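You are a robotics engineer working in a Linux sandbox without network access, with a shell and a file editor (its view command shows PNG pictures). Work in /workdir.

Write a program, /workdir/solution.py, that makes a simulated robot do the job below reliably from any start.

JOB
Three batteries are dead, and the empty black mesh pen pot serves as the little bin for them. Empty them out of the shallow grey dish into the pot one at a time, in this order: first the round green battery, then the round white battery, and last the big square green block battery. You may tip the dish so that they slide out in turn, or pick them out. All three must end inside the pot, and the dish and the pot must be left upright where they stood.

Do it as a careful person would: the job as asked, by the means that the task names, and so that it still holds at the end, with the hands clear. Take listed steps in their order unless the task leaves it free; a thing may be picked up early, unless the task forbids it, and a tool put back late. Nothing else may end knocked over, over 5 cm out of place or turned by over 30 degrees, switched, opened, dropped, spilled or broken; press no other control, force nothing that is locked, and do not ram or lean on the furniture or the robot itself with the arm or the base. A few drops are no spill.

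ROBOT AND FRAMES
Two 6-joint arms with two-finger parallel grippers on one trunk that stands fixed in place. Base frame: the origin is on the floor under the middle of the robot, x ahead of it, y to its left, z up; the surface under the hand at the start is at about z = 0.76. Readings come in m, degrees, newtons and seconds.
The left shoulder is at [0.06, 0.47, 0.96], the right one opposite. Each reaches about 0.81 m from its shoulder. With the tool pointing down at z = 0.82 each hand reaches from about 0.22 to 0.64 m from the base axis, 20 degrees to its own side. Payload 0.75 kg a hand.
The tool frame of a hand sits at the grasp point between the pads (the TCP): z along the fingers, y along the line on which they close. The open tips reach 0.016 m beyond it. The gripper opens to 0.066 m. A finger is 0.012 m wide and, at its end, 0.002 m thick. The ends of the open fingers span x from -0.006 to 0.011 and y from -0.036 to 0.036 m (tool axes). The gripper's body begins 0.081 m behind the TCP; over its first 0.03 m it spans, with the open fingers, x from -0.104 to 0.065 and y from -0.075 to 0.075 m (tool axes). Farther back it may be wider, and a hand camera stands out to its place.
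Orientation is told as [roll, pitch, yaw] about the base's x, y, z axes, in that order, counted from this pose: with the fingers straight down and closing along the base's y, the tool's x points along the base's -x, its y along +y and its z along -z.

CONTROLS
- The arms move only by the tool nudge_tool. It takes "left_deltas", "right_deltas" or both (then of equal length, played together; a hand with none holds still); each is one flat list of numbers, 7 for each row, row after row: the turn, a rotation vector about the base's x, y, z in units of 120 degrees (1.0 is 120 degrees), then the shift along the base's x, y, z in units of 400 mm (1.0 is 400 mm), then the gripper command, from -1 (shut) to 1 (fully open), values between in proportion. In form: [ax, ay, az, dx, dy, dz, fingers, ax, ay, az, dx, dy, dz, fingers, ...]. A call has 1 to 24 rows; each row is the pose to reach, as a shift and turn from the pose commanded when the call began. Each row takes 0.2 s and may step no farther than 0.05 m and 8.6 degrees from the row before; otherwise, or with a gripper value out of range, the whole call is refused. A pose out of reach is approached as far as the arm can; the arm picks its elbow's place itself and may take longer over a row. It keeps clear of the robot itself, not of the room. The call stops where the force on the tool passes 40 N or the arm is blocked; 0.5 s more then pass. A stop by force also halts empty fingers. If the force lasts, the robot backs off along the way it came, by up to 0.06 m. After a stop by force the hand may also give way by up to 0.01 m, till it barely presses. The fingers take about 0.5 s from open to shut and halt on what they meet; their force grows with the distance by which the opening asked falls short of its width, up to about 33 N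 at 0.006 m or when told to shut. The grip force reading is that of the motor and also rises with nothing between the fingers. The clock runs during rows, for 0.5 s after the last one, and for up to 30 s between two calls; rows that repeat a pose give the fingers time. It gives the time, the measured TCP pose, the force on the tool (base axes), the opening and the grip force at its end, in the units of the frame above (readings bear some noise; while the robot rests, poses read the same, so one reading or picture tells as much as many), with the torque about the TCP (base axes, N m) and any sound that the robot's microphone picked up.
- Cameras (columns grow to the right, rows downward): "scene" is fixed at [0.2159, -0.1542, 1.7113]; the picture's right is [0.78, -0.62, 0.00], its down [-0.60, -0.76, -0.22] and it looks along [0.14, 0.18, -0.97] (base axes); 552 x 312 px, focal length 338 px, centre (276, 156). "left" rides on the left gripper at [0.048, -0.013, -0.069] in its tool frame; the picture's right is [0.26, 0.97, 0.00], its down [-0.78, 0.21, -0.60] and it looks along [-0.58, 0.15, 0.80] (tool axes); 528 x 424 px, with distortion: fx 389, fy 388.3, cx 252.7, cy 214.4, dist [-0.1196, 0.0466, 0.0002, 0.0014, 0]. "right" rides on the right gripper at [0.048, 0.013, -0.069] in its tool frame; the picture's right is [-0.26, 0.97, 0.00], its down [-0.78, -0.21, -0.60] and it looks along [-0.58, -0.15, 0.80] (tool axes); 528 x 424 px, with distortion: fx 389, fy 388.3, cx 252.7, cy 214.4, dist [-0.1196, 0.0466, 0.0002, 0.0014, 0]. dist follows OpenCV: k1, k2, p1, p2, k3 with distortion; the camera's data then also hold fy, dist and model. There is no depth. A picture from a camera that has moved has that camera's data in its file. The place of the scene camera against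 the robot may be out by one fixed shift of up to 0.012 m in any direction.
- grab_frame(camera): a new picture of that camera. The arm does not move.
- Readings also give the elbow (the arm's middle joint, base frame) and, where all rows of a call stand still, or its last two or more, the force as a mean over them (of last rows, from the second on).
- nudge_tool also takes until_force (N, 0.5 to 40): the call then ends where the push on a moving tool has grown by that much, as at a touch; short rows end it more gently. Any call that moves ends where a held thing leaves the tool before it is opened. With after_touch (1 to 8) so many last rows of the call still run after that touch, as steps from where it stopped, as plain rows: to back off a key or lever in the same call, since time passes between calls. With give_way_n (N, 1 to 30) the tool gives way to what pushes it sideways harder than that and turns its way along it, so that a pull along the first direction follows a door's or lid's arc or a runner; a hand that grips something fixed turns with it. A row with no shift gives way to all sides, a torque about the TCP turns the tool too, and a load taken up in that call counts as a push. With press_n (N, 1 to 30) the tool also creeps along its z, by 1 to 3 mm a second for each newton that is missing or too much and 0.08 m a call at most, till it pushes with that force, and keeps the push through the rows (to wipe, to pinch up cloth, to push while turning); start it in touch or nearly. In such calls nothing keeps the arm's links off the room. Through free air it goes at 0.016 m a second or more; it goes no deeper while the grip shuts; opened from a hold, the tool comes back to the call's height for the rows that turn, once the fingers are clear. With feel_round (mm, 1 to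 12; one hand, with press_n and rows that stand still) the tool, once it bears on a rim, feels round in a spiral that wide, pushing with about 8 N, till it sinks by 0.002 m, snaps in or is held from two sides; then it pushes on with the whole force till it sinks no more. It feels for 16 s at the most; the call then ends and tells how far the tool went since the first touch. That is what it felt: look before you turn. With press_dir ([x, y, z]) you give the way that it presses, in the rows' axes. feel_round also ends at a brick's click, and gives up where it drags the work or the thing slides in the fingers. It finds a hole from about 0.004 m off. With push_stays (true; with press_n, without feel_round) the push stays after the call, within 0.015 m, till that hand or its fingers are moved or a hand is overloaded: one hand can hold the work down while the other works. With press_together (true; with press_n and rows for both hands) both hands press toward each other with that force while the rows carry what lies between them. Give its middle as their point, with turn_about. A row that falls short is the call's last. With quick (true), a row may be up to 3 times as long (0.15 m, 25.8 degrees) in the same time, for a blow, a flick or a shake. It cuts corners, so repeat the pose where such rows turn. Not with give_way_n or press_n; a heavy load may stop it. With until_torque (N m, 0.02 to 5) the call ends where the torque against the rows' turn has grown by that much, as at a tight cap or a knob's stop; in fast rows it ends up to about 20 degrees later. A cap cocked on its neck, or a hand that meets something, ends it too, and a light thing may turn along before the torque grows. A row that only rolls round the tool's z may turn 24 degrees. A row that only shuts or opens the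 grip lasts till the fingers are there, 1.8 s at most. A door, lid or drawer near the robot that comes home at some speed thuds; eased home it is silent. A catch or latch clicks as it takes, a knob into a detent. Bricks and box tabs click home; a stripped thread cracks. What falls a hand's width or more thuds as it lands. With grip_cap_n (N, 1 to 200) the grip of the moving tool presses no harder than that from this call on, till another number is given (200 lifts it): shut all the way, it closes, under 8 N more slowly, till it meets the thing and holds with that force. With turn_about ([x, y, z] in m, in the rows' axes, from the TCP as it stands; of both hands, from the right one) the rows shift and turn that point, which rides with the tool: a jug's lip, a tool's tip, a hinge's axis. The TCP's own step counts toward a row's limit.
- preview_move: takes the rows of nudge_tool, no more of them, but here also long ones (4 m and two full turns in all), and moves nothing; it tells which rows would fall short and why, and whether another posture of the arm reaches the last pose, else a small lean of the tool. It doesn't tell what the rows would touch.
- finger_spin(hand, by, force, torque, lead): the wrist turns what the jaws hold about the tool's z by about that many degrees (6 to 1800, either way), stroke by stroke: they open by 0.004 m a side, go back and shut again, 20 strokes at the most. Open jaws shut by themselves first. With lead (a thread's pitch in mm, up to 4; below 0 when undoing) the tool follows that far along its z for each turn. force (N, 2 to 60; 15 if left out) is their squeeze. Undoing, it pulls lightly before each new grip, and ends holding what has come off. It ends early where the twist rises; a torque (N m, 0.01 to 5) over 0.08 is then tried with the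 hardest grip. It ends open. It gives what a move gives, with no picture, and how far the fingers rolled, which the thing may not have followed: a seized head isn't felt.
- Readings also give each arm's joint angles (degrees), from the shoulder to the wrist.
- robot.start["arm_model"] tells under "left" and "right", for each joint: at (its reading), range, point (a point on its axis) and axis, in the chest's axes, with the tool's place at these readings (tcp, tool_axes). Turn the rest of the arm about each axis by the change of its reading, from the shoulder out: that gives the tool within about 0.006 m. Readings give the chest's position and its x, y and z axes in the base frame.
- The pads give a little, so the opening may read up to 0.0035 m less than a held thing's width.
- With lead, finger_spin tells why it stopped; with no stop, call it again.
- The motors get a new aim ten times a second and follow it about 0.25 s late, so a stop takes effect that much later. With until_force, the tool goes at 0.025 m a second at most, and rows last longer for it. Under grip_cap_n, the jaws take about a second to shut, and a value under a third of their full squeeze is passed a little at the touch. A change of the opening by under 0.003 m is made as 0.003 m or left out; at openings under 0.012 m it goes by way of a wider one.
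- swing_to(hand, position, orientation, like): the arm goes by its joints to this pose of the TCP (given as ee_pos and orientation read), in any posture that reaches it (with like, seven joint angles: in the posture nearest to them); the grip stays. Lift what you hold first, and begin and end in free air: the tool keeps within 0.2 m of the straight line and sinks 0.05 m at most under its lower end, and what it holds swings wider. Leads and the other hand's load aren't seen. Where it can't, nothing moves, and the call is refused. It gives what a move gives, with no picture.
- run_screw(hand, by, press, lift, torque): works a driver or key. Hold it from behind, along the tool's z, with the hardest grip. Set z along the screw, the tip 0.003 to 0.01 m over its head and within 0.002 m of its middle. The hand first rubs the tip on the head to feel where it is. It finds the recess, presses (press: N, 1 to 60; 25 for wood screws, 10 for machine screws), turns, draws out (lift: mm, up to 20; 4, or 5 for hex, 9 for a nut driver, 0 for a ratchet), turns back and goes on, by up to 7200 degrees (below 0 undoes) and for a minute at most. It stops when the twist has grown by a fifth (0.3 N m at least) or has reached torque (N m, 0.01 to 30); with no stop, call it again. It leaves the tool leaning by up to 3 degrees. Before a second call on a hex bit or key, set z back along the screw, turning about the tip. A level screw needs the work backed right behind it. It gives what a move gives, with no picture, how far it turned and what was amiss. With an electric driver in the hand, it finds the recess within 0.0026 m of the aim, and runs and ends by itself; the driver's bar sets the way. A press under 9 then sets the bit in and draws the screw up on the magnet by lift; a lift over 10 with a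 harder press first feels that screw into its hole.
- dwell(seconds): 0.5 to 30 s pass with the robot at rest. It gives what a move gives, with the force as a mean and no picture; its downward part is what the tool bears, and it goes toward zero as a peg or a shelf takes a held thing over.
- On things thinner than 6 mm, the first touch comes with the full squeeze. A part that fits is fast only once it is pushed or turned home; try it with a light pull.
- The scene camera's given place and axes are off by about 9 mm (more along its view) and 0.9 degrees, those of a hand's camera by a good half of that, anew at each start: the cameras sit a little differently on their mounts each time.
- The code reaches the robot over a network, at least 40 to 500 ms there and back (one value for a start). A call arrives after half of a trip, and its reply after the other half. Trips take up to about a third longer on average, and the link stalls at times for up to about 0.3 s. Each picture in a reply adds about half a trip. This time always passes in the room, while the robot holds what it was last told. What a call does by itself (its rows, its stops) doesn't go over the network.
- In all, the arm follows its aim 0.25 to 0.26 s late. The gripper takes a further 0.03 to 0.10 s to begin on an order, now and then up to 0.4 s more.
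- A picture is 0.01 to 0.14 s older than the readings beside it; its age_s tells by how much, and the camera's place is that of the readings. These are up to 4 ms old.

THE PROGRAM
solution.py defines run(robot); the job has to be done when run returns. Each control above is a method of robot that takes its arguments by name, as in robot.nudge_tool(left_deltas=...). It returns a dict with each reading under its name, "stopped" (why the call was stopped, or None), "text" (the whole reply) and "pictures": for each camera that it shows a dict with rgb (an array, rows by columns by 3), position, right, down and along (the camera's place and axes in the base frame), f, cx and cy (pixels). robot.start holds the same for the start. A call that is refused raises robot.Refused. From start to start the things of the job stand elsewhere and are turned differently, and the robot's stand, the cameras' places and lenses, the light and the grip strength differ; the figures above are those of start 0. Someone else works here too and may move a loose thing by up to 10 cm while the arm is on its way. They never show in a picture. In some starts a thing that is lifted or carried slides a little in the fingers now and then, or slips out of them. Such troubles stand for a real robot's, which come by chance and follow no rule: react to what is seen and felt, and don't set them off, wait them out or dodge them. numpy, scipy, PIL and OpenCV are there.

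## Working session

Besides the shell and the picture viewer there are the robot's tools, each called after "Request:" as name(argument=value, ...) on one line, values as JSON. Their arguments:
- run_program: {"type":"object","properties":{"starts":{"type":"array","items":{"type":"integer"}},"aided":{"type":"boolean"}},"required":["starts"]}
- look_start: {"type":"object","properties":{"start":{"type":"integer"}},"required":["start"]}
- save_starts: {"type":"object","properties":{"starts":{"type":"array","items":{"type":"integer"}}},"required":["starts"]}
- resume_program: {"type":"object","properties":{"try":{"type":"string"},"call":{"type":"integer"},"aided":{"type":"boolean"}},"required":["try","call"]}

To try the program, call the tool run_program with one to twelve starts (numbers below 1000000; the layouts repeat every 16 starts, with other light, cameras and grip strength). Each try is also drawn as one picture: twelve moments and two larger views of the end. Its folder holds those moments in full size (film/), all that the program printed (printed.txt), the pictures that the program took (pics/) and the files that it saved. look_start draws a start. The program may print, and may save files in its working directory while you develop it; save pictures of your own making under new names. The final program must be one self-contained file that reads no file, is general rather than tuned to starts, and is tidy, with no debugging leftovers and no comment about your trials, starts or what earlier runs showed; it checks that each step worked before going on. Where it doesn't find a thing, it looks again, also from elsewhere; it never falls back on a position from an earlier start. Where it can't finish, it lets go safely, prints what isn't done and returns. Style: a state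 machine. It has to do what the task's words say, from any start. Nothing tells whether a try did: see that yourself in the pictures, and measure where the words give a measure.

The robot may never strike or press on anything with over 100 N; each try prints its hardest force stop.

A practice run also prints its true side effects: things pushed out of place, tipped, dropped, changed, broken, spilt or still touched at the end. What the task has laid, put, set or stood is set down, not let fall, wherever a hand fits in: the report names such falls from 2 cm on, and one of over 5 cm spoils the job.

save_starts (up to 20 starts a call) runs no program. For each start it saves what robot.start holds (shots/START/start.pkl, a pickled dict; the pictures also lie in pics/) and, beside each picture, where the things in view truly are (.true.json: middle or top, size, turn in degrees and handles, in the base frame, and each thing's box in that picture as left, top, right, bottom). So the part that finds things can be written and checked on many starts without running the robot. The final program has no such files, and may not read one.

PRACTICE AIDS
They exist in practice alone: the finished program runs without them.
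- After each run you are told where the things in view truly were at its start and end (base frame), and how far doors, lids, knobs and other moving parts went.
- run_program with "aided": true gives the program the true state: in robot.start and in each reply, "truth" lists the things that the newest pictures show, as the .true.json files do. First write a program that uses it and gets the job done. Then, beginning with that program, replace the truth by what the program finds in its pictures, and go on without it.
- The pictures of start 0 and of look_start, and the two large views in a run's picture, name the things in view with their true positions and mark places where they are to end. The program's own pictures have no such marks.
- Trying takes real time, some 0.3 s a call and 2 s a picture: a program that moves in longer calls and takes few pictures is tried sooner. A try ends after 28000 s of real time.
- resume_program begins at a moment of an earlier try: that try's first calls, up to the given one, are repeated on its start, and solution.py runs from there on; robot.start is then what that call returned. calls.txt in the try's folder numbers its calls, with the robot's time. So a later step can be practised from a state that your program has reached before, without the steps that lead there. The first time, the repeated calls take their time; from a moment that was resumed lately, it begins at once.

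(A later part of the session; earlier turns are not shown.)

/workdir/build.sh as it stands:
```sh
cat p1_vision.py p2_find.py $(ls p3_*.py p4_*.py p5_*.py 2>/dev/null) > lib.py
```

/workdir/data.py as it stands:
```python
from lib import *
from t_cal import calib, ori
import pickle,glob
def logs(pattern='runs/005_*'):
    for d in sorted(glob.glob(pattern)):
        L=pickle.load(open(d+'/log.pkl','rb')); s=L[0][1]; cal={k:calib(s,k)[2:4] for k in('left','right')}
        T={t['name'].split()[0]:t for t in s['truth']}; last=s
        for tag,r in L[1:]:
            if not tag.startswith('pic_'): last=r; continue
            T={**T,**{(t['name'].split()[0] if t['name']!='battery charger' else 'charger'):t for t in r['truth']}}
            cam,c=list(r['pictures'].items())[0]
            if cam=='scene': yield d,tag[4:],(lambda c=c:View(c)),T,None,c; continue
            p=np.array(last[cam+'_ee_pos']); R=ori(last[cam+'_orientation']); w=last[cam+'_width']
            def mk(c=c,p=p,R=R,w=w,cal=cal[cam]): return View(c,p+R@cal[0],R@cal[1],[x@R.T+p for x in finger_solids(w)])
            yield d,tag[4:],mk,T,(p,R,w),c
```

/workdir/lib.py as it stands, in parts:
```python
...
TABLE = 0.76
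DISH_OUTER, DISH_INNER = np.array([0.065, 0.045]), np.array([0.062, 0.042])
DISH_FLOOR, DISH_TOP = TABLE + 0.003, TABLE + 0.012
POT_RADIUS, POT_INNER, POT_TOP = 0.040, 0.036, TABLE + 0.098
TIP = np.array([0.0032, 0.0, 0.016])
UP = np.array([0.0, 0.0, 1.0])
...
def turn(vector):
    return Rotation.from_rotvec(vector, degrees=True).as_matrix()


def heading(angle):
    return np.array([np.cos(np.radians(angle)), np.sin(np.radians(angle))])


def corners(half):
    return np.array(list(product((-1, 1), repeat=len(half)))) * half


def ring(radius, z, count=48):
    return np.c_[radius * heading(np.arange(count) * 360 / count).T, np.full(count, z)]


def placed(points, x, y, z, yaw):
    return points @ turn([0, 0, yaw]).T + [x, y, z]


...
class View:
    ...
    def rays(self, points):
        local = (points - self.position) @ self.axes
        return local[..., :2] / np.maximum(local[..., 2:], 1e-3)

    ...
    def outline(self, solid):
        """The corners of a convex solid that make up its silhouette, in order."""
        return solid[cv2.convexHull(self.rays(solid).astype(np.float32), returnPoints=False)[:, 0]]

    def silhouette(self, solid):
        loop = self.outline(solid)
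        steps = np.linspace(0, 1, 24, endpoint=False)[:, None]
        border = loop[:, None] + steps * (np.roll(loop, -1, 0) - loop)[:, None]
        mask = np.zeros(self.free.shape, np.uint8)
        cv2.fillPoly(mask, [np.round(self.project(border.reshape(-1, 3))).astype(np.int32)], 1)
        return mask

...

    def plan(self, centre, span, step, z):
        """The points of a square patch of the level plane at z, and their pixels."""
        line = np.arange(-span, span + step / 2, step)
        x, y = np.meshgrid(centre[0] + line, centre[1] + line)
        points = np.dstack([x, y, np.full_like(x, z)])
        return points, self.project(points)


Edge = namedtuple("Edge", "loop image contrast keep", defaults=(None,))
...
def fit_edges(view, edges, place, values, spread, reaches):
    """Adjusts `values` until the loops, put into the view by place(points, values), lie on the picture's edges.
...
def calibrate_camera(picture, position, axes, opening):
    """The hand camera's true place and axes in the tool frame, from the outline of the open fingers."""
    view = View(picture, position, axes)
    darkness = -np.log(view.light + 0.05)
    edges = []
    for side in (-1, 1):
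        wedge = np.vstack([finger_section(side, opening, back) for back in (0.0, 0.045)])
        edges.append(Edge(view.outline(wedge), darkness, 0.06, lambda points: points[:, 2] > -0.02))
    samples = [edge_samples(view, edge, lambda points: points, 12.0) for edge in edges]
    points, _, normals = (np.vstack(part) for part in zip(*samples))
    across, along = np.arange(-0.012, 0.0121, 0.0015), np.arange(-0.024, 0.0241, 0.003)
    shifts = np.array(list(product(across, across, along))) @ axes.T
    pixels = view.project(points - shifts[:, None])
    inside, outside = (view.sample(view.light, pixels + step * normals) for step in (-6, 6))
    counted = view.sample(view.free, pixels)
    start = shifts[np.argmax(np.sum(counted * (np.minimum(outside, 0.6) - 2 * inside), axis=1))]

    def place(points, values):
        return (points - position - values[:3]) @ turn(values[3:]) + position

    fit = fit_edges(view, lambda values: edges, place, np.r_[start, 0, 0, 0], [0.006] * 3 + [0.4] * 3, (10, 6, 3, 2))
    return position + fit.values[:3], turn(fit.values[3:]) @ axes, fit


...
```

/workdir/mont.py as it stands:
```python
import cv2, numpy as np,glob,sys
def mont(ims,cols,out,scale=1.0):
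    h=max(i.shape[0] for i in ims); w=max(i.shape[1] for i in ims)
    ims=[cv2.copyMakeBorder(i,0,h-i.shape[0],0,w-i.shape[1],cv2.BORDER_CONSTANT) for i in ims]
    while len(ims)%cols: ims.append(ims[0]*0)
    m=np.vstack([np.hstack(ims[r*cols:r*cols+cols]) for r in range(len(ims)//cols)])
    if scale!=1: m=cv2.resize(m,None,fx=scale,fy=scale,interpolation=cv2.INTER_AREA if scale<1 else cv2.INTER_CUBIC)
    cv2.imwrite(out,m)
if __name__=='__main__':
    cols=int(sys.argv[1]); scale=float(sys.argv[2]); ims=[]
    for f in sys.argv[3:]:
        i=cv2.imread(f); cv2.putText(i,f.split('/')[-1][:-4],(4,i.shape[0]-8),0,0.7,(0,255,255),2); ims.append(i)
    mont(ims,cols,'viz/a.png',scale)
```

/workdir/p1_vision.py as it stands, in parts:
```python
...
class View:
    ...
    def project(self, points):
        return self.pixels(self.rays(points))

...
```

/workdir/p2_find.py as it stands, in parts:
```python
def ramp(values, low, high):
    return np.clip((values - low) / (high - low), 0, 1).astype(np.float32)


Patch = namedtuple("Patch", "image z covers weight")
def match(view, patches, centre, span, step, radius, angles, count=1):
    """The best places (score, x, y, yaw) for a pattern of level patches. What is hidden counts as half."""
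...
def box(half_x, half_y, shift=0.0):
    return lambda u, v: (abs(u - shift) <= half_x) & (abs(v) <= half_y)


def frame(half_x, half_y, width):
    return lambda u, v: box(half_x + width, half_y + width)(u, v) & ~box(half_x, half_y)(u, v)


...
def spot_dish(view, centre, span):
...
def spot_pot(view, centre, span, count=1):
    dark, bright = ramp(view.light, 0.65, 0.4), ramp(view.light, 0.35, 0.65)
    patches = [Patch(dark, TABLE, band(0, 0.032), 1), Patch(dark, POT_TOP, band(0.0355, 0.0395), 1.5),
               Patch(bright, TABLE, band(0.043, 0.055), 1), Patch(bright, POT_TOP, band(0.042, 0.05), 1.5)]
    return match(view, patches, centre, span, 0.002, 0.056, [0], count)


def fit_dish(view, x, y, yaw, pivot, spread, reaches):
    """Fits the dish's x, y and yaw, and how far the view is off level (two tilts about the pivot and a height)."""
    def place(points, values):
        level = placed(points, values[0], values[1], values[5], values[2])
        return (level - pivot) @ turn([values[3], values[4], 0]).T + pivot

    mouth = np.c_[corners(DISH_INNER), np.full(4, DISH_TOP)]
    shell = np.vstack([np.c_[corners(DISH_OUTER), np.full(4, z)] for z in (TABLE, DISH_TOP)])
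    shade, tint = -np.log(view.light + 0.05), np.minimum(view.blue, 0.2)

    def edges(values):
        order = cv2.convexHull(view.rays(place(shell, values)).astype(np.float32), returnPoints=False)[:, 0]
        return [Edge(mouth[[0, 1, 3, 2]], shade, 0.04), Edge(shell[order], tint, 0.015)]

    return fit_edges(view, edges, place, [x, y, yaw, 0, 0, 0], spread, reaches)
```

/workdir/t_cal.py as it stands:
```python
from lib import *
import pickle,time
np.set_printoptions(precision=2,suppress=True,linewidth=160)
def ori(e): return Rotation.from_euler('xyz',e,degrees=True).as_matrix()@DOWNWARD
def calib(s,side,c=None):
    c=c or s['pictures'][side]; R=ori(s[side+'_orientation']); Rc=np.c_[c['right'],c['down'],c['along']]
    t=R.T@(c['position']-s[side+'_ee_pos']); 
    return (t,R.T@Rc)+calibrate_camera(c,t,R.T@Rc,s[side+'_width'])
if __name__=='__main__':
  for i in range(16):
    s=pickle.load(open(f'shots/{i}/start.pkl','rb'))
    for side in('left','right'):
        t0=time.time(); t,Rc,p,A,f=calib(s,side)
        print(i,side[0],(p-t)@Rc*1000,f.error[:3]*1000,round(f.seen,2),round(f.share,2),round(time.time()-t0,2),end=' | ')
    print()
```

View /workdir/viz/a.png

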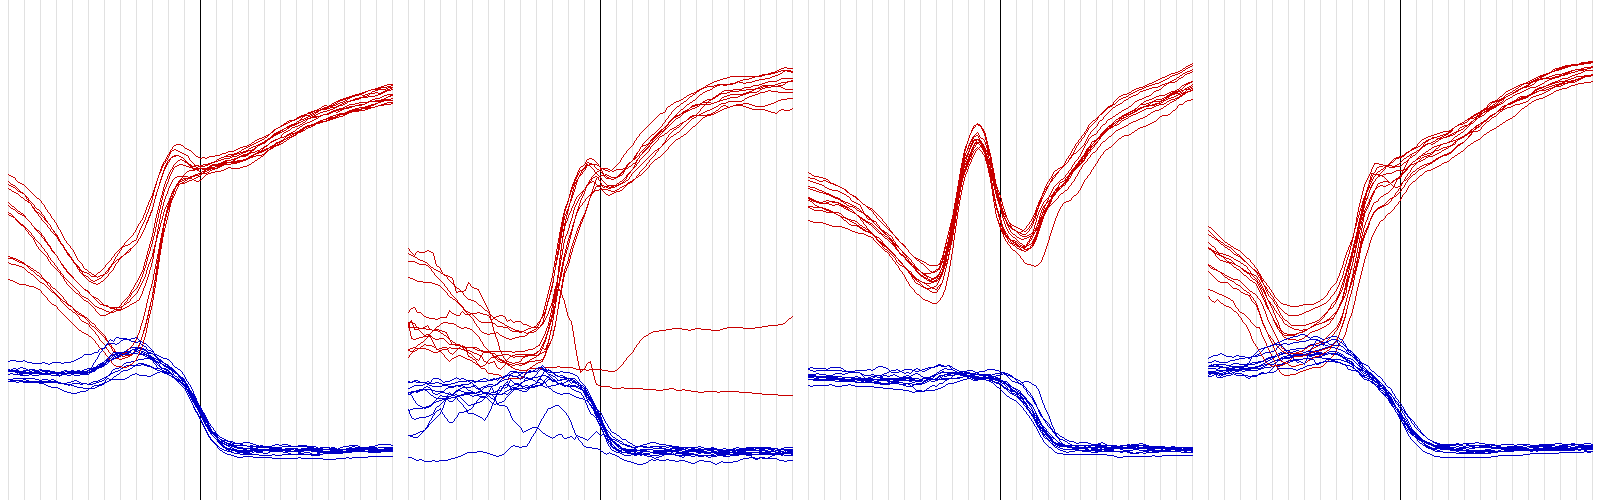

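```bash
cd /workdir; sed -i 's/np.array(\[0.062, 0.042\])/np.array([0.0624, 0.0424])/' p1_vision.py
python3 - <<'E'
s=open('p2_find.py').read()
s=s.replace("""    shade, tint = -np.log(view.light + 0.05), np.minimum(view.blue, 0.2)
""","""    shade, tint = -view.light, np.minimum(view.blue, 0.16)
""").replace("shade, 0.04)","shade, 0.025)")
s=s.replace("""        order = cv2.convexHull(view.rays(place(shell, values)).astype(np.float32), returnPoints=False)[:, 0]
        return [Edge(mouth[[0, 1, 3, 2]], shade, 0.025), Edge(shell[order], tint, 0.015)]""",
"""        return [Edge(mouth[[0, 1, 3, 2]], shade, 0.025), Edge(shell[view.outline(place(shell, values))], tint, 0.015)]""")
s+='''

def fit_pot(view, x, y, top, spread, reaches):
    """Fits the middle of the pot's rim."""
    def place(points, values):
        return points + values

    rim = np.vstack([ring(POT_RADIUS, 0.0), ring(POT_RADIUS, -0.003)])
    shade = -view.light

    def edges(values):
        return [Edge(rim[view.outline(rim + values)], shade, 0.05)]

    return fit_edges(view, edges, place, [x, y, top], spread, reaches)


def label_map(view, name):
    """How much each pixel looks like the label of this battery, from 0 to 1."""
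    if name == "white":
        return ramp(view.light, 0.55, 0.8) * ramp(abs(view.blue + 0.04), 0.12, 0.06) * ramp(view.green, 0.15, 0.08)
    hue = view.blue / np.maximum(view.green, 0.1)
    return ramp(view.green, 0.12, 0.3) * (ramp(hue, 0.2, 0.45) if name == "green" else ramp(hue, 0.45, 0.2))


def spot_cell(view, name, centre, span, floor, count=1):
    """Likely places of a round battery: a label, a dark cap at its plus end, and no such label beside it."""
    z, half, middle = floor + 1.3 * CELL_RADIUS, (CELL_HALF + CAP_START) / 2, (CAP_START - CELL_HALF) / 2
    label = cv2.morphologyEx(label_map(view, name), cv2.MORPH_CLOSE, np.ones((3, 3), np.uint8))
    dark = ramp(cv2.erode(view.light, np.ones((3, 3), np.uint8)), 0.55, 0.35) * ramp(view.green, 0.3, 0.15)
    patches = [Patch(label, z, box(half, 0.006, middle), 2), Patch(dark, z, box(0.005, 0.006, CAP_START + 0.006), 1),
               Patch(1 - label, z, frame(CELL_HALF, CELL_RADIUS + 0.001, 0.003), 1)]
    return match(view, patches, centre, span, 0.0012, 0.032, np.arange(0, 360, 10), count)


def fit_cell(view, name, x, y, z, yaw, spread, reaches):
    """Fits x, y, z and yaw of a lying round battery to the border of its label."""
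    def place(points, values):
        return placed(points, *values)

    image, contrast = (np.minimum(view.green, 0.45), 0.03) if name == "green" else (view.light - 2 * view.blue, 0.03)

    def edges(values):
        eye = (view.position - values[:3]) @ turn([0, 0, values[3]])
        arc = CELL_RADIUS * heading(np.degrees(np.arctan2(eye[2], eye[1])) + np.linspace(-87, 87, 13)).T
        ends = [np.c_[np.full(13, -CELL_HALF), arc], np.c_[np.full(13, CAP_START), arc[::-1]]]
        return [Edge(np.vstack(ends), image, contrast)]

    return fit_edges(view, edges, place, [x, y, z, yaw], spread, reaches)


def rounded_box(half, radius=0.0015):
    return np.vstack([corners(half - radius + radius * np.eye(3)[axis]) for axis in range(3)])


def fit_block(view, half, x, y, z, yaw, spread, reaches):
    """Fits x, y, z and yaw of the block battery, resting with these half sizes, to its green outline."""
    def place(points, values):
        return placed(points, *values)

    solid, image = rounded_box(half), np.minimum(view.green, 0.5)

    def edges(values):
        return [Edge(solid[view.outline(place(solid, values))], image, 0.03)]

    return fit_edges(view, edges, place, [x, y, z, yaw], spread, reaches)
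'''
open('p2_find.py','w').write(s)
s=open('p1_vision.py').read()
s=s.replace('''        """The corners of a convex solid that make up its silhouette, in order."""
        return solid[cv2.convexHull(self.rays(solid).astype(np.float32), returnPoints=False)[:, 0]]''','''        """Indices of the corners of a convex solid that make up its silhouette, in order."""
        return cv2.convexHull(self.rays(solid).astype(np.float32), returnPoints=False)[:, 0]''')
s=s.replace("loop = self.outline(solid)","loop = solid[self.outline(solid)]").replace("Edge(view.outline(wedge),","Edge(wedge[view.outline(wedge)],")
s=s.replace("TIP = np","CELL_RADIUS, CELL_HALF, CAP_START = 0.0071, 0.0245, 0.013\nBLOCK_HALF = np.array([0.0131, 0.0087, 0.0228])\nTIP = np")
s=s.replace('''    def plan(self''','''    def level(self, pivot, tilt, height):
        """Moves the camera so that a table seen tilted about the pivot and too high comes to lie at TABLE."""
        back = turn([*tilt, 0]).T
        self.position = back @ (self.position - pivot) + pivot - height * UP
        self.axes = back @ self.axes

    def plan(self''')
open('p1_vision.py','w').write(s)
E
sh build.sh
cat > t_bat.py <<'E'
from data import *
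import lib
np.set_printoptions(precision=1,suppress=True,linewidth=160)
k=np.array([1000,1000,1000,1]); R={}
for d,tag,mk,T,pose,c in logs():
    if tag=='scene': n=-1
    if tag not in('survey','pre1','pre2','down'): continue
    v=mk(); D=T['battery']
    if tag=='survey':
        n+=1
        sc,x,y,yaw=spot_dish(v,D['centre'],0.1); f=fit_dish(v,x,y,yaw,pose[0],[.006,.006,4,3,3,.006],(12,8,4,3,2)); val=f.values
        dy=(val[2]-D['yaw']+90)%180-90
        R.setdefault('dish',[]).append([*(val[:2]-D['centre'][:2])*1000,dy,*val[3:5],val[5]*1000,f.share*100,sc*100])
    v.level(pose[0],val[3:5],val[5])
    for name in ('green','white','block')[n:] if tag=='survey' else [('green','white','block')[n]]:
        t=T[name]; exp=placed(np.array(t['centre'])-D['centre'],*val[:2],D['centre'][2],dy)
        if name=='block':
            g=fit_block(v,BLOCK_HALF,*exp[:2],DISH_FLOOR+BLOCK_HALF[2],t['yaw']+dy,[.005,.005,.0005,8],(12,8,4,3,2)); s=0
            g2=fit_block(v,BLOCK_HALF,*g.values,[.005,.005,.01,8],(4,3,2))
            e=(g.values[3]-t['yaw']-dy+90)%180-90
        else:
            s,x,y,yaw=spot_cell(v,name,exp,0.06,DISH_FLOOR)[0]
            g=fit_cell(v,name,x,y,DISH_FLOOR+CELL_RADIUS,yaw,[.003,.003,.0005,6],(8,4,3,2))
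            g2=fit_cell(v,name,*g.values,[.005,.005,.01,8],(4,3,2))
            e=(g.values[3]-t['yaw']-dy-90+90)%180-90
        R.setdefault(name+' '+tag,[]).append([*(g.values[:2]-exp[:2])*1000,e,(g2.values[2]-g.values[2])*1000,g.share*100,g.seen*100,s*100])
for n in sorted(R): a=np.array(R[n]); print(n.ljust(14),'mean',a.mean(0),'sd',a.std(0),'min',a.min(0)[-3:])
E
time python3 t_bat.py
```

```text
block down     mean [ 0.7  0.6  0.8 -0.3 64.5 98.1  0. ] sd [ 1.2  1.3  2.6  1.3 10.6  3.5  0. ] min [43.3 89.6  0. ]
block pre1     mean [  0.2   0.7   0.5   0.3  78.2 100.    0. ] sd [ 1.2  1.6  1.6  1.2 12.9  0.   0. ] min [ 54.5 100.    0. ]
block pre2     mean [  0.4   0.8   0.2   0.2  76.8 100.    0. ] sd [1.2 1.4 1.1 0.6 8.1 0.  0. ] min [ 60. 100.   0.]
block survey   mean [ 0.3 -0.5 -0.5 -0.4 86.  78.   0. ] sd [ 0.5  0.4  1.6  2.2  8.3 17.   0. ] min [73.1 43.5  0. ]
dish           mean [ 0.  -0.5 -0.6 -0.9  0.8 -0.8 88.5 61.5] sd [1.8 3.5 1.8 1.7 1.1 1.5 3.5 6. ] min [-3.8 80.7 48.6]
green down     mean [14.6  2.1  2.4 -5.4 41.7 91.4 55.2] sd [ 3.   2.3  5.1  3.4 17.3  5.5  6.3] min [15.6 85.3 45. ]
green pre1     mean [-1.2  0.8  0.   1.9 85.1 99.  63.2] sd [1.9 1.7 0.3 2.3 2.9 2.  3.1] min [81.2 93.9 58.8]
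green pre2     mean [10.9  1.   0.  -0.1 71.5 95.  63.6] sd [7.4 1.2 0.4 4.2 9.4 8.8 6.5] min [58.6 77.6 52.4]
green survey   mean [ -0.7   0.2  -0.1   2.5  82.5 100.   63.9] sd [0.2 0.4 0.3 2.2 1.6 0.  3.7] min [ 80.6 100.   56.8]
white down     mean [55.3 -2.  -2.1 -0.7 15.4 82.4 67.1] sd [ 2.3  3.7  4.6  1.2  9.6 12.8  1.9] min [ 0.  65.2 65.2]
white pre1     mean [-0.4  0.9 -0.1  4.6 85.3 98.7 84.7] sd [0.8 1.7 0.3 1.4 5.5 1.8 5.5] min [72.5 95.7 75.5]
white pre2     mean [ 4.6  1.2  0.   2.6 79.7 93.3 79.3] sd [6.2 1.3 0.4 2.6 5.7 9.1 9. ] min [67.7 77.2 61.9]
white survey   mean [  0.2   0.1   0.    6.2  85.4 100.   83.7] sd [2.8 0.3 0.3 1.9 3.2 0.  5.9] min [ 75.8 100.   72.6]
real	0m17.575s
user	0m17.657s
sys	0m0.131s
```

```bash
cd /workdir; cat > t_bat2.py <<'E'
from data import *
from mont import mont
np.set_printoptions(precision=2,suppress=True,linewidth=160)
ims=[]
for d,tag,mk,T,pose,c in logs('runs/005_start10[16]'):
    if tag=='scene': n=-1
    if tag=='survey': n+=1
    if pose is None: continue
    rgb=c['rgb'].astype(float); grey=rgb.mean(2); plain=(np.ptp(rgb,axis=2)<0.25*grey)&(grey>0.8*np.percentile(grey,95))
    if n<2: print(d[-3:],tag,np.median(rgb[plain],axis=0),plain.mean().round(2),np.median(rgb[395:420,5:40].reshape(-1,3),0),end=' |\n' if tag=='check' else ' ')
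    if tag not in('pre2','down') or n>1: continue
    v=mk(); name=('green','white')[n]
    f=lambda a:cv2.cvtColor(np.clip(a*255,0,255).astype(np.uint8),cv2.COLOR_GRAY2BGR)
    ims+=[c['rgb'][:300,100:420,::-1].copy(),f(label_map(v,name))[:300,100:420]]
mont(ims,8,'viz/a.png',0.7)
E
python3 t_bat2.py
```

```text
101 survey [165. 158. 157.] 0.47 [147. 140. 139.] 101 pre1 [169. 162. 160.] 0.33 [32. 31. 30.] 101 pre2 [164. 157. 156.] 0.28 [32. 30. 29.] 101 down [162. 155. 154.] 0.21 [34. 32. 31.] 101 lift [159. 153. 151.] 0.29 [32. 30. 30.] 101 pot1 [176. 168. 167.] 0.32 [51. 49. 48.] 101 pot2 [168. 161. 160.] 0.33 [52. 50. 49.] 101 pot3 [150. 144. 142.] 0.3 [45. 43. 43.] 101 check [172. 164. 163.] 0.52 [154. 148. 148.] |
101 survey [169. 161. 160.] 0.47 [113. 108. 107.] 101 pre1 [160. 153. 152.] 0.34 [31. 29. 29.] 101 pre2 [161. 154. 153.] 0.24 [31. 30. 29.] 101 down [151. 144. 144.] 0.14 [30. 29. 28.] 101 lift [166. 159. 157.] 0.31 [34. 32. 32.] 101 pot1 [158. 152. 150.] 0.32 [46. 44. 43.] 101 pot2 [171. 164. 162.] 0.33 [53. 51. 50.] 101 pot3 [165. 158. 157.] 0.31 [51. 49. 48.] 101 check [169. 162. 160.] 0.52 [78. 82. 86.] |
106 survey [170. 160. 155.] 0.47 [158. 147. 143.] 106 pre1 [167. 157. 152.] 0.33 [36. 32. 30.] 106 pre2 [170. 160. 155.] 0.28 [39. 36. 35.] 106 down [164. 154. 150.] 0.21 [41. 37. 36.] 106 lift [163. 153. 149.] 0.29 [34. 31. 30.] 106 pot1 [165. 155. 150.] 0.35 [49. 46. 44.] 106 pot2 [186. 175. 169.] 0.37 [59. 55. 53.] 106 pot3 [176. 166. 161.] 0.32 [56. 53. 51.] 106 check [172. 162. 157.] 0.62 [131. 125. 123.] |
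106 survey [157. 147. 143.] 0.47 [150. 141. 137.] 106 pre1 [178. 167. 162.] 0.33 [41. 37. 35.] 106 pre2 [164. 154. 150.] 0.22 [39. 36. 35.] 106 down [185. 174. 170.] 0.13 [48. 45. 43.] 106 lift [158. 148. 144.] 0.3 [34. 32. 31.] 106 pot1 [168. 158. 153.] 0.35 [50. 47. 45.] 106 pot2 [181. 170. 165.] 0.38 [58. 54. 52.] 106 pot3 [190. 180. 174.] 0.32 [61. 58. 55.] 106 check [170. 160. 155.] 0.62 [137. 128. 126.] |
```

View /workdir/viz/a.png

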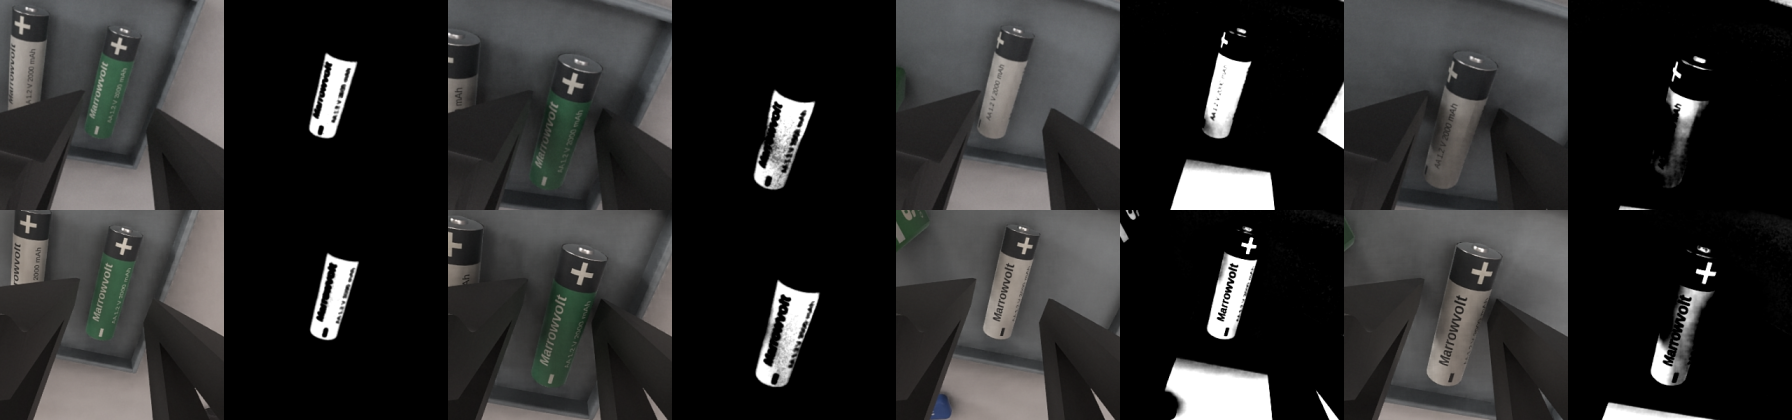

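```bash
cd /workdir; python3 - <<'E'
s=open('p2_find.py').read()
s=s.replace("def spot_cell(view, name, centre, span, floor, count=1):","def spot_cell(view, name, centre, span, floor, angles, count=1):")
s=s.replace("""    label = cv2.morphologyEx(label_map(view, name), cv2.MORPH_CLOSE, np.ones((3, 3), np.uint8))
    dark = ramp(cv2.erode(view.light, np.ones((3, 3), np.uint8)), 0.55, 0.35) * ramp(view.green, 0.3, 0.15)
""","""    label = without_print(view, label_map(view, name), centre)
    dark = without_print(view, ramp(view.light, 0.5, 0.33) * ramp(view.green, 0.3, 0.15), centre)
""").replace("np.arange(0, 360, 10), count)","angles, count)")
s=s.replace('''def spot_cell(''','''def without_print(view, image, place):
    """Fills in the gaps that lettering leaves in a map, at the scale of things near this place."""
    size = 0.0016 * view.focal[0] / np.linalg.norm(view.position - [*place[:2], TABLE])
    return cv2.morphologyEx(image, cv2.MORPH_CLOSE, cv2.getStructuringElement(cv2.MORPH_ELLIPSE, (2 * round(size) + 1,) * 2))


def spot_cell(''')
s=s.replace("""    image, contrast = (np.minimum(view.green, 0.45), 0.03) if name == "green" else (view.light - 2 * view.blue, 0.03)
""","""    image = without_print(view, np.minimum(view.green, 0.45) if name == "green" else view.light - 2 * view.blue, (x, y))
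""").replace("image, contrast)]","image, 0.03)]")
s=s.replace("rounded_box(half), np.minimum(view.green, 0.5)","rounded_box(half), without_print(view, np.minimum(view.green, 0.5), (x, y))")
open('p2_find.py','w').write(s)
E
sh build.sh
cat > t_dims.py <<'E'
from data import *
import lib
np.set_printoptions(precision=2,suppress=True,linewidth=160)
R={}
for d,tag,mk,T,pose,c in logs():
    if tag=='scene': n=-1
    if tag not in('survey','pre1','pre2'): continue
    v=mk(); D=T['battery']
    if tag=='survey':
        n+=1
        sc,x,y,yaw=spot_dish(v,D['centre'],0.1); f=fit_dish(v,x,y,yaw,pose[0],[.006,.006,4,3,3,.006],(12,8,4,3,2)); val=f.values
        dy=(val[2]-D['yaw']+90)%180-90
    v.level(pose[0],val[3:5],val[5])
    for name in ('green','white','block')[n:] if tag=='survey' else [('green','white','block')[n]]:
        t=T[name]; exp=placed(np.array(t['centre'])-D['centre'],*val[:2],D['centre'][2],dy)
        if name=='block':
            g=fit_block(v,BLOCK_HALF,*exp[:2],DISH_FLOOR+BLOCK_HALF[2],t['yaw']+dy,[.005,.005,.0005,8],(12,8,4,3,2))
            solid=rounded_box(BLOCK_HALF); loop=solid[v.outline(placed(solid,*g.values))]
            h=fit_edges(v,lambda val:[Edge(loop,without_print(v,np.minimum(v.green,.5),exp),.03)],lambda p,a:placed((p+[0,0,BLOCK_HALF[2]])*(1+a[3:]/BLOCK_HALF),a[0],a[1],DISH_FLOOR,a[2]),[*g.values[[0,1,3]],0,0,0],[.005,.005,8,.001,.001,.001],(3,2,2))
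        else:
            s,x,y,yaw=spot_cell(v,name,exp,0.008,DISH_FLOOR,[0])[0]
            g=fit_cell(v,name,x,y,DISH_FLOOR+CELL_RADIUS,yaw,[.003,.003,.0005,6],(8,4,3,2)) if 0 else None
            s,x,y,yaw=spot_cell(v,name,exp,0.008,DISH_FLOOR,[180+dy])[0]
            g=fit_cell(v,name,x,y,DISH_FLOOR+CELL_RADIUS,yaw,[.003,.003,.0005,6],(8,4,3,2))
            eye=(v.position-g.values[:3])@turn([0,0,g.values[3]]); arc=CELL_RADIUS*heading(np.degrees(np.arctan2(eye[2],eye[1]))+np.linspace(-87,87,13)).T
            loop=np.vstack([np.c_[np.full(13,-CELL_HALF),arc],np.c_[np.full(13,CAP_START),arc[::-1]]])
            im=without_print(v,np.minimum(v.green,.45) if name=='green' else v.light-2*v.blue,exp)
            def pl(p,a):
                q=p.copy(); q[:,1:]*=1+a[3]/CELL_RADIUS; q[:,0]+=a[4]*(p[:,0]+CELL_HALF)/(CAP_START+CELL_HALF); return placed(q,a[0],a[1],DISH_FLOOR+CELL_RADIUS,a[2])
            h=fit_edges(v,lambda val:[Edge(loop,im,.03)],pl,[*g.values[[0,1,3]],0,0,0],[.005,.005,8,.001,.003,.001],(6,4,3,2,2))
        R.setdefault(name+' '+tag,[]).append([*(h.values[:2]-exp[:2])*1000,*h.values[3:]*1000,g.share*100,h.share*100])
for n in sorted(R): a=np.array(R[n]); print(n.ljust(14),'med',np.median(a,0),'sd',a.std(0))
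R={}
for d,tag,mk,T,pose,c in logs():
    if tag not in('scene','end','pot1','pot2','pot3','check'): continue
    v=mk(); P=np.array(T['pen']['centre'])
    if pose is None: f=spot_pot(v,[0.45,0],0.35,2); s,x,y,_=f[0]; s2=f[1][0]
    else: s,x,y,_=spot_pot(v,P,0.12 if tag in('pot1','check') else .01)[0]; s2=0
    g=fit_pot(v,x,y,POT_TOP,[.006,.006,.008 if pose else .001],(12,8,4,3,2) if pose else (3,2))
    R.setdefault(tag,[]).append([*(g.values-[*P[:2],POT_TOP])*1000,*g.error*1000,g.seen*100,g.share*100,s*100,s2*100])
for n in R: a=np.array(R[n]); print(n.ljust(6),'med',np.median(a,0).round(1),'sd',a.std(0)[:3].round(1),'min',a.min(0)[-4:].round(),'max',abs(a).max(0)[[0,1,2,9]].round())
E
python3 t_dims.py
```

```text
block pre1     med [ 0.39  1.   -0.02 -0.06  0.41 83.23 87.98] sd [ 1.25  1.44  0.21  0.32  0.23 12.61  6.41]
block pre2     med [ 0.53  0.84 -0.22 -0.39  0.75 80.46 86.89] sd [1.28 1.42 0.23 0.29 0.18 8.68 6.9 ]
block survey   med [ 0.25 -0.3  -0.16 -0.08 -0.   86.34 93.69] sd [0.49 0.43 0.3  0.14 0.28 8.71 6.57]
green pre1     med [ 0.57  0.93  0.03  1.75  0.   84.69 97.06] sd [1.91 1.64 0.18 0.1  0.   3.34 2.78]
green pre2     med [ 0.68  1.25 -0.03  1.86  0.   82.4  96.87] sd [1.95 1.47 0.1  0.13 0.   2.9  4.98]
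green survey   med [ 0.92  0.37  0.04  1.75  0.   81.25 93.94] sd [0.17 0.37 0.1  0.16 0.   2.6  2.17]
white pre1     med [ 1.61  1.78  0.09  1.85  0.   86.59 98.  ] sd [0.94 1.58 0.13 0.17 0.   5.37 4.39]
white pre2     med [ 1.73  1.69  0.07  1.93  0.   82.91 97.5 ] sd [0.76 1.4  0.06 0.19 0.   3.08 1.9 ]
white survey   med [ 1.21  0.22  0.08  1.68  0.   84.85 97.14] sd [0.21 0.3  0.1  0.12 0.   2.06 1.75]
scene  med [  6.5  -2.1   0.    0.9   1.    1.  100.   69.4  64.8  48.7] sd [35.3 52.5  0. ] min [100.  38.  52.  36.] max [ 83. 158.   0.  53.]
pot1   med [-1.1  4.6  3.4  0.1  0.2  0.4 67.  75.1 40.1  0. ] sd [ 7.5 22.9  5. ] min [35. 20. 21.  0.] max [24. 69.  9.  0.]
pot2   med [ 0.4  3.2  4.1  0.1  0.1  0.2 60.9 90.5 38.1  0. ] sd [1.4 4.  5. ] min [44. 67. 25.  0.] max [ 2. 10. 11.  0.]
pot3   med [ 1.4  2.5  3.3  0.1  0.1  0.1 54.2 95.8 35.7  0. ] sd [1.4 3.5 4.1] min [34. 44. 23.  0.] max [3. 5. 9. 0.]
check  med [ -0.6   0.6   5.4   0.1   0.1   0.3 100.  100.   59.8   0. ] sd [3.2 5.1 5.2] min [ 93. 100.  44.   0.] max [ 5. 10. 12.  0.]
end    med [ 10.1   4.8   0.    1.1   1.1   1.  100.   60.4  51.3  38.7] sd [113.1  58.5   0. ] min [75. 33. 43. 31.] max [332. 165.   0.  45.]
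```

```bash
cd /workdir; sed -i 's/= 0.0071, 0.0245, 0.013/= 0.00715, 0.0254, 0.0139/' p1_vision.py; sh build.sh
cat > t_pot.py <<'E'
from data import *
from mont import mont
ims=[]
for d,tag,mk,T,pose,c in logs():
    if tag not in('scene','end','pot1'): continue
    v=mk(); P=np.array(T['pen']['centre'])
    s,x,y,_=spot_pot(v,[0.45,0],0.35)[0] if pose is None else spot_pot(v,P,0.12)[0]
    bad=np.hypot(x-P[0],y-P[1])>0.03
    if bad or (tag=='pot1' and len(ims)%4==3):
        im=c['rgb'][...,::-1].copy()
        for z in(TABLE,POT_TOP): cv2.polylines(im,[v.project(ring(.04,z)+[x,y,0]).round().astype(np.int32)],True,(0,0,255))
        cv2.putText(im,f'{d[-3:]} {tag} {s:.2f}',(5,20),0,.6,(0,255,255),2); ims.append(im[:312,:528])
mont(ims[:12],4,'viz/a.png',0.85)
E
python3 t_pot.py
```

```text
(no output)
```

View /workdir/viz/a.png

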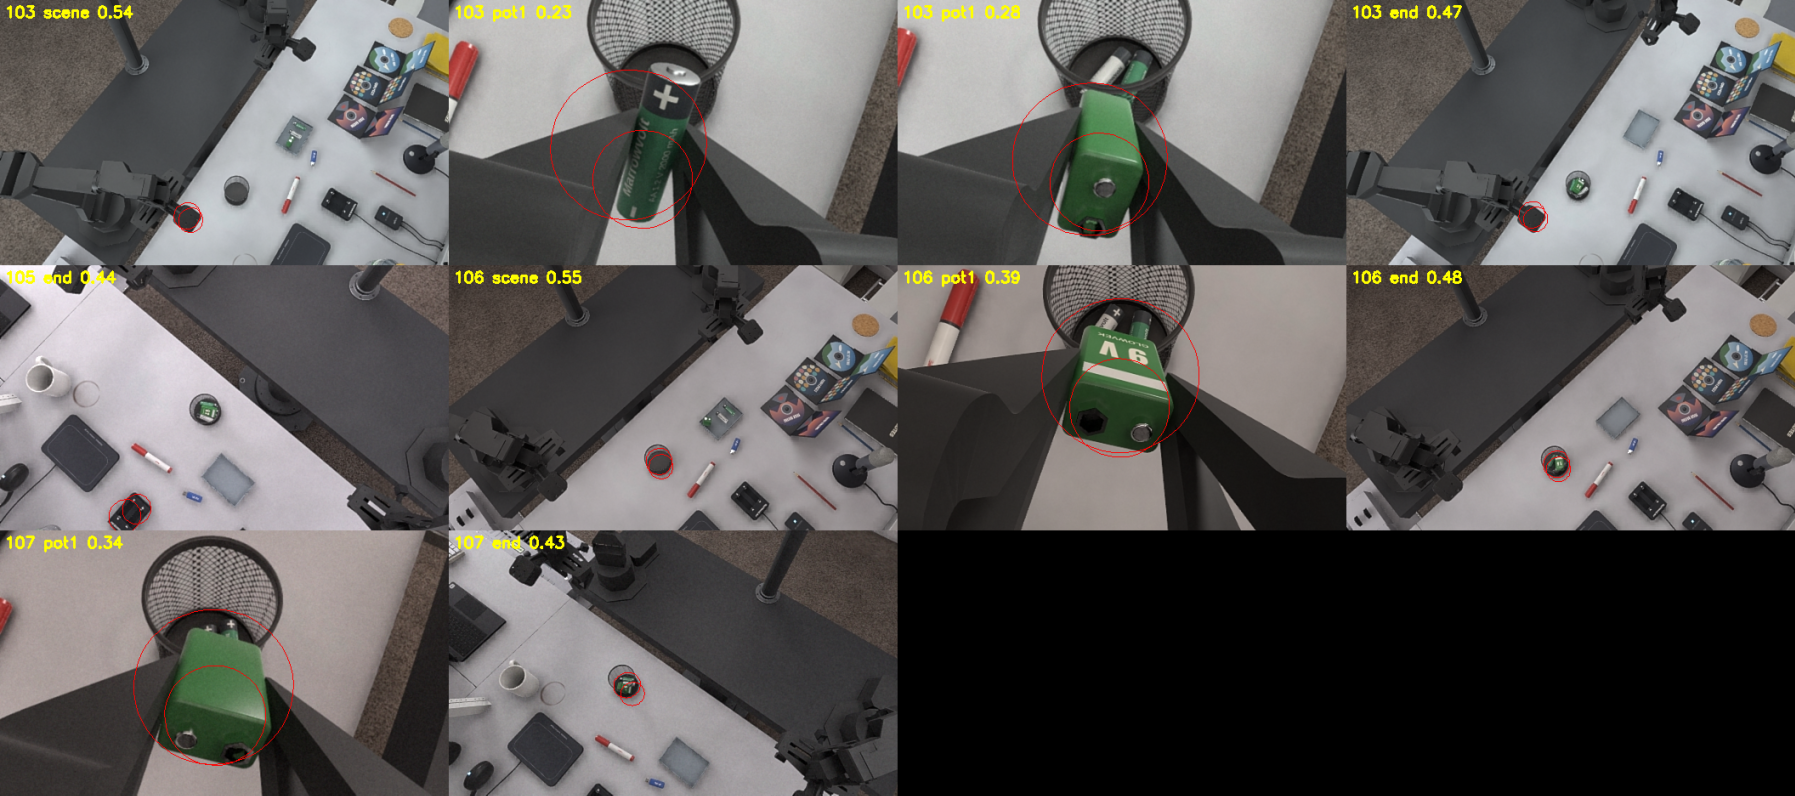

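```bash
cd /workdir && ls -la && cat build.sh
```

```text
total 164
drwxr-xr-x  7 agent agent  4096 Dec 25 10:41 .
drwxr-xr-x 22 root  root   4096 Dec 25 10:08 ..
-rw-r--r--  1 agent agent    79 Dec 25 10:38 build.sh
-rw-r--r--  1 agent agent  1083 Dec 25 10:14 chk1.py
-rw-r--r--  1 agent agent  1300 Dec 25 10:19 chk2.py
-rw-r--r--  1 agent agent   911 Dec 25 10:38 data.py
-rw-r--r--  1 agent agent  3230 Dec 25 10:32 fitfinger.py
-rw-r--r--  1 agent agent  3617 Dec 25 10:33 fitfinger2.py
-rw-r--r--  1 agent agent  1341 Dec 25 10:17 head.py
-rw-r--r--  1 agent agent 17218 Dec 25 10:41 lib.py
-rw-r--r--  1 agent agent   763 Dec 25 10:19 mont.py
-rw-r--r--  1 agent agent 10284 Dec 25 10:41 p1_vision.py
-rw-r--r--  1 agent agent  6934 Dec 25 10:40 p2_find.py
drwxr-xr-x  2 agent agent  4096 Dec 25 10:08 pics
-rw-r--r--  1 agent agent  2657 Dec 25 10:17 probe1.py
-rw-r--r--  1 agent agent  4640 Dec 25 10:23 probe3.py
-rw-r--r--  1 agent agent  4920 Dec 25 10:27 probe4.py
drwxr-xr-x 14 agent agent  4096 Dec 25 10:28 runs
drwxr-xr-x 18 agent agent  4096 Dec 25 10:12 shots
-rw-r--r--  1 agent agent  4920 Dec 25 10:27 solution.py
drwxr-xr-x  3 agent agent  4096 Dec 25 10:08 start0
-rw-r--r--  1 agent agent  1634 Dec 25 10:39 t_bat.py
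-rw-r--r--  1 agent agent   813 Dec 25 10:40 t_bat2.py
-rw-r--r--  1 agent agent   742 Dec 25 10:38 t_cal.py
-rw-r--r--  1 agent agent   440 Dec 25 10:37 t_col.py
-rw-r--r--  1 agent agent  3094 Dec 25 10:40 t_dims.py
-rw-r--r--  1 agent agent   851 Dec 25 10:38 t_dish.py
-rw-r--r--  1 agent agent  1385 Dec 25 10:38 t_dish2.py
-rw-r--r--  1 agent agent   640 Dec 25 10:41 t_pot.py
drwxr-xr-x  2 agent agent  4096 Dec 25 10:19 viz
cat p1_vision.py p2_find.py $(ls p3_*.py p4_*.py p5_*.py 2>/dev/null) > lib.py
```

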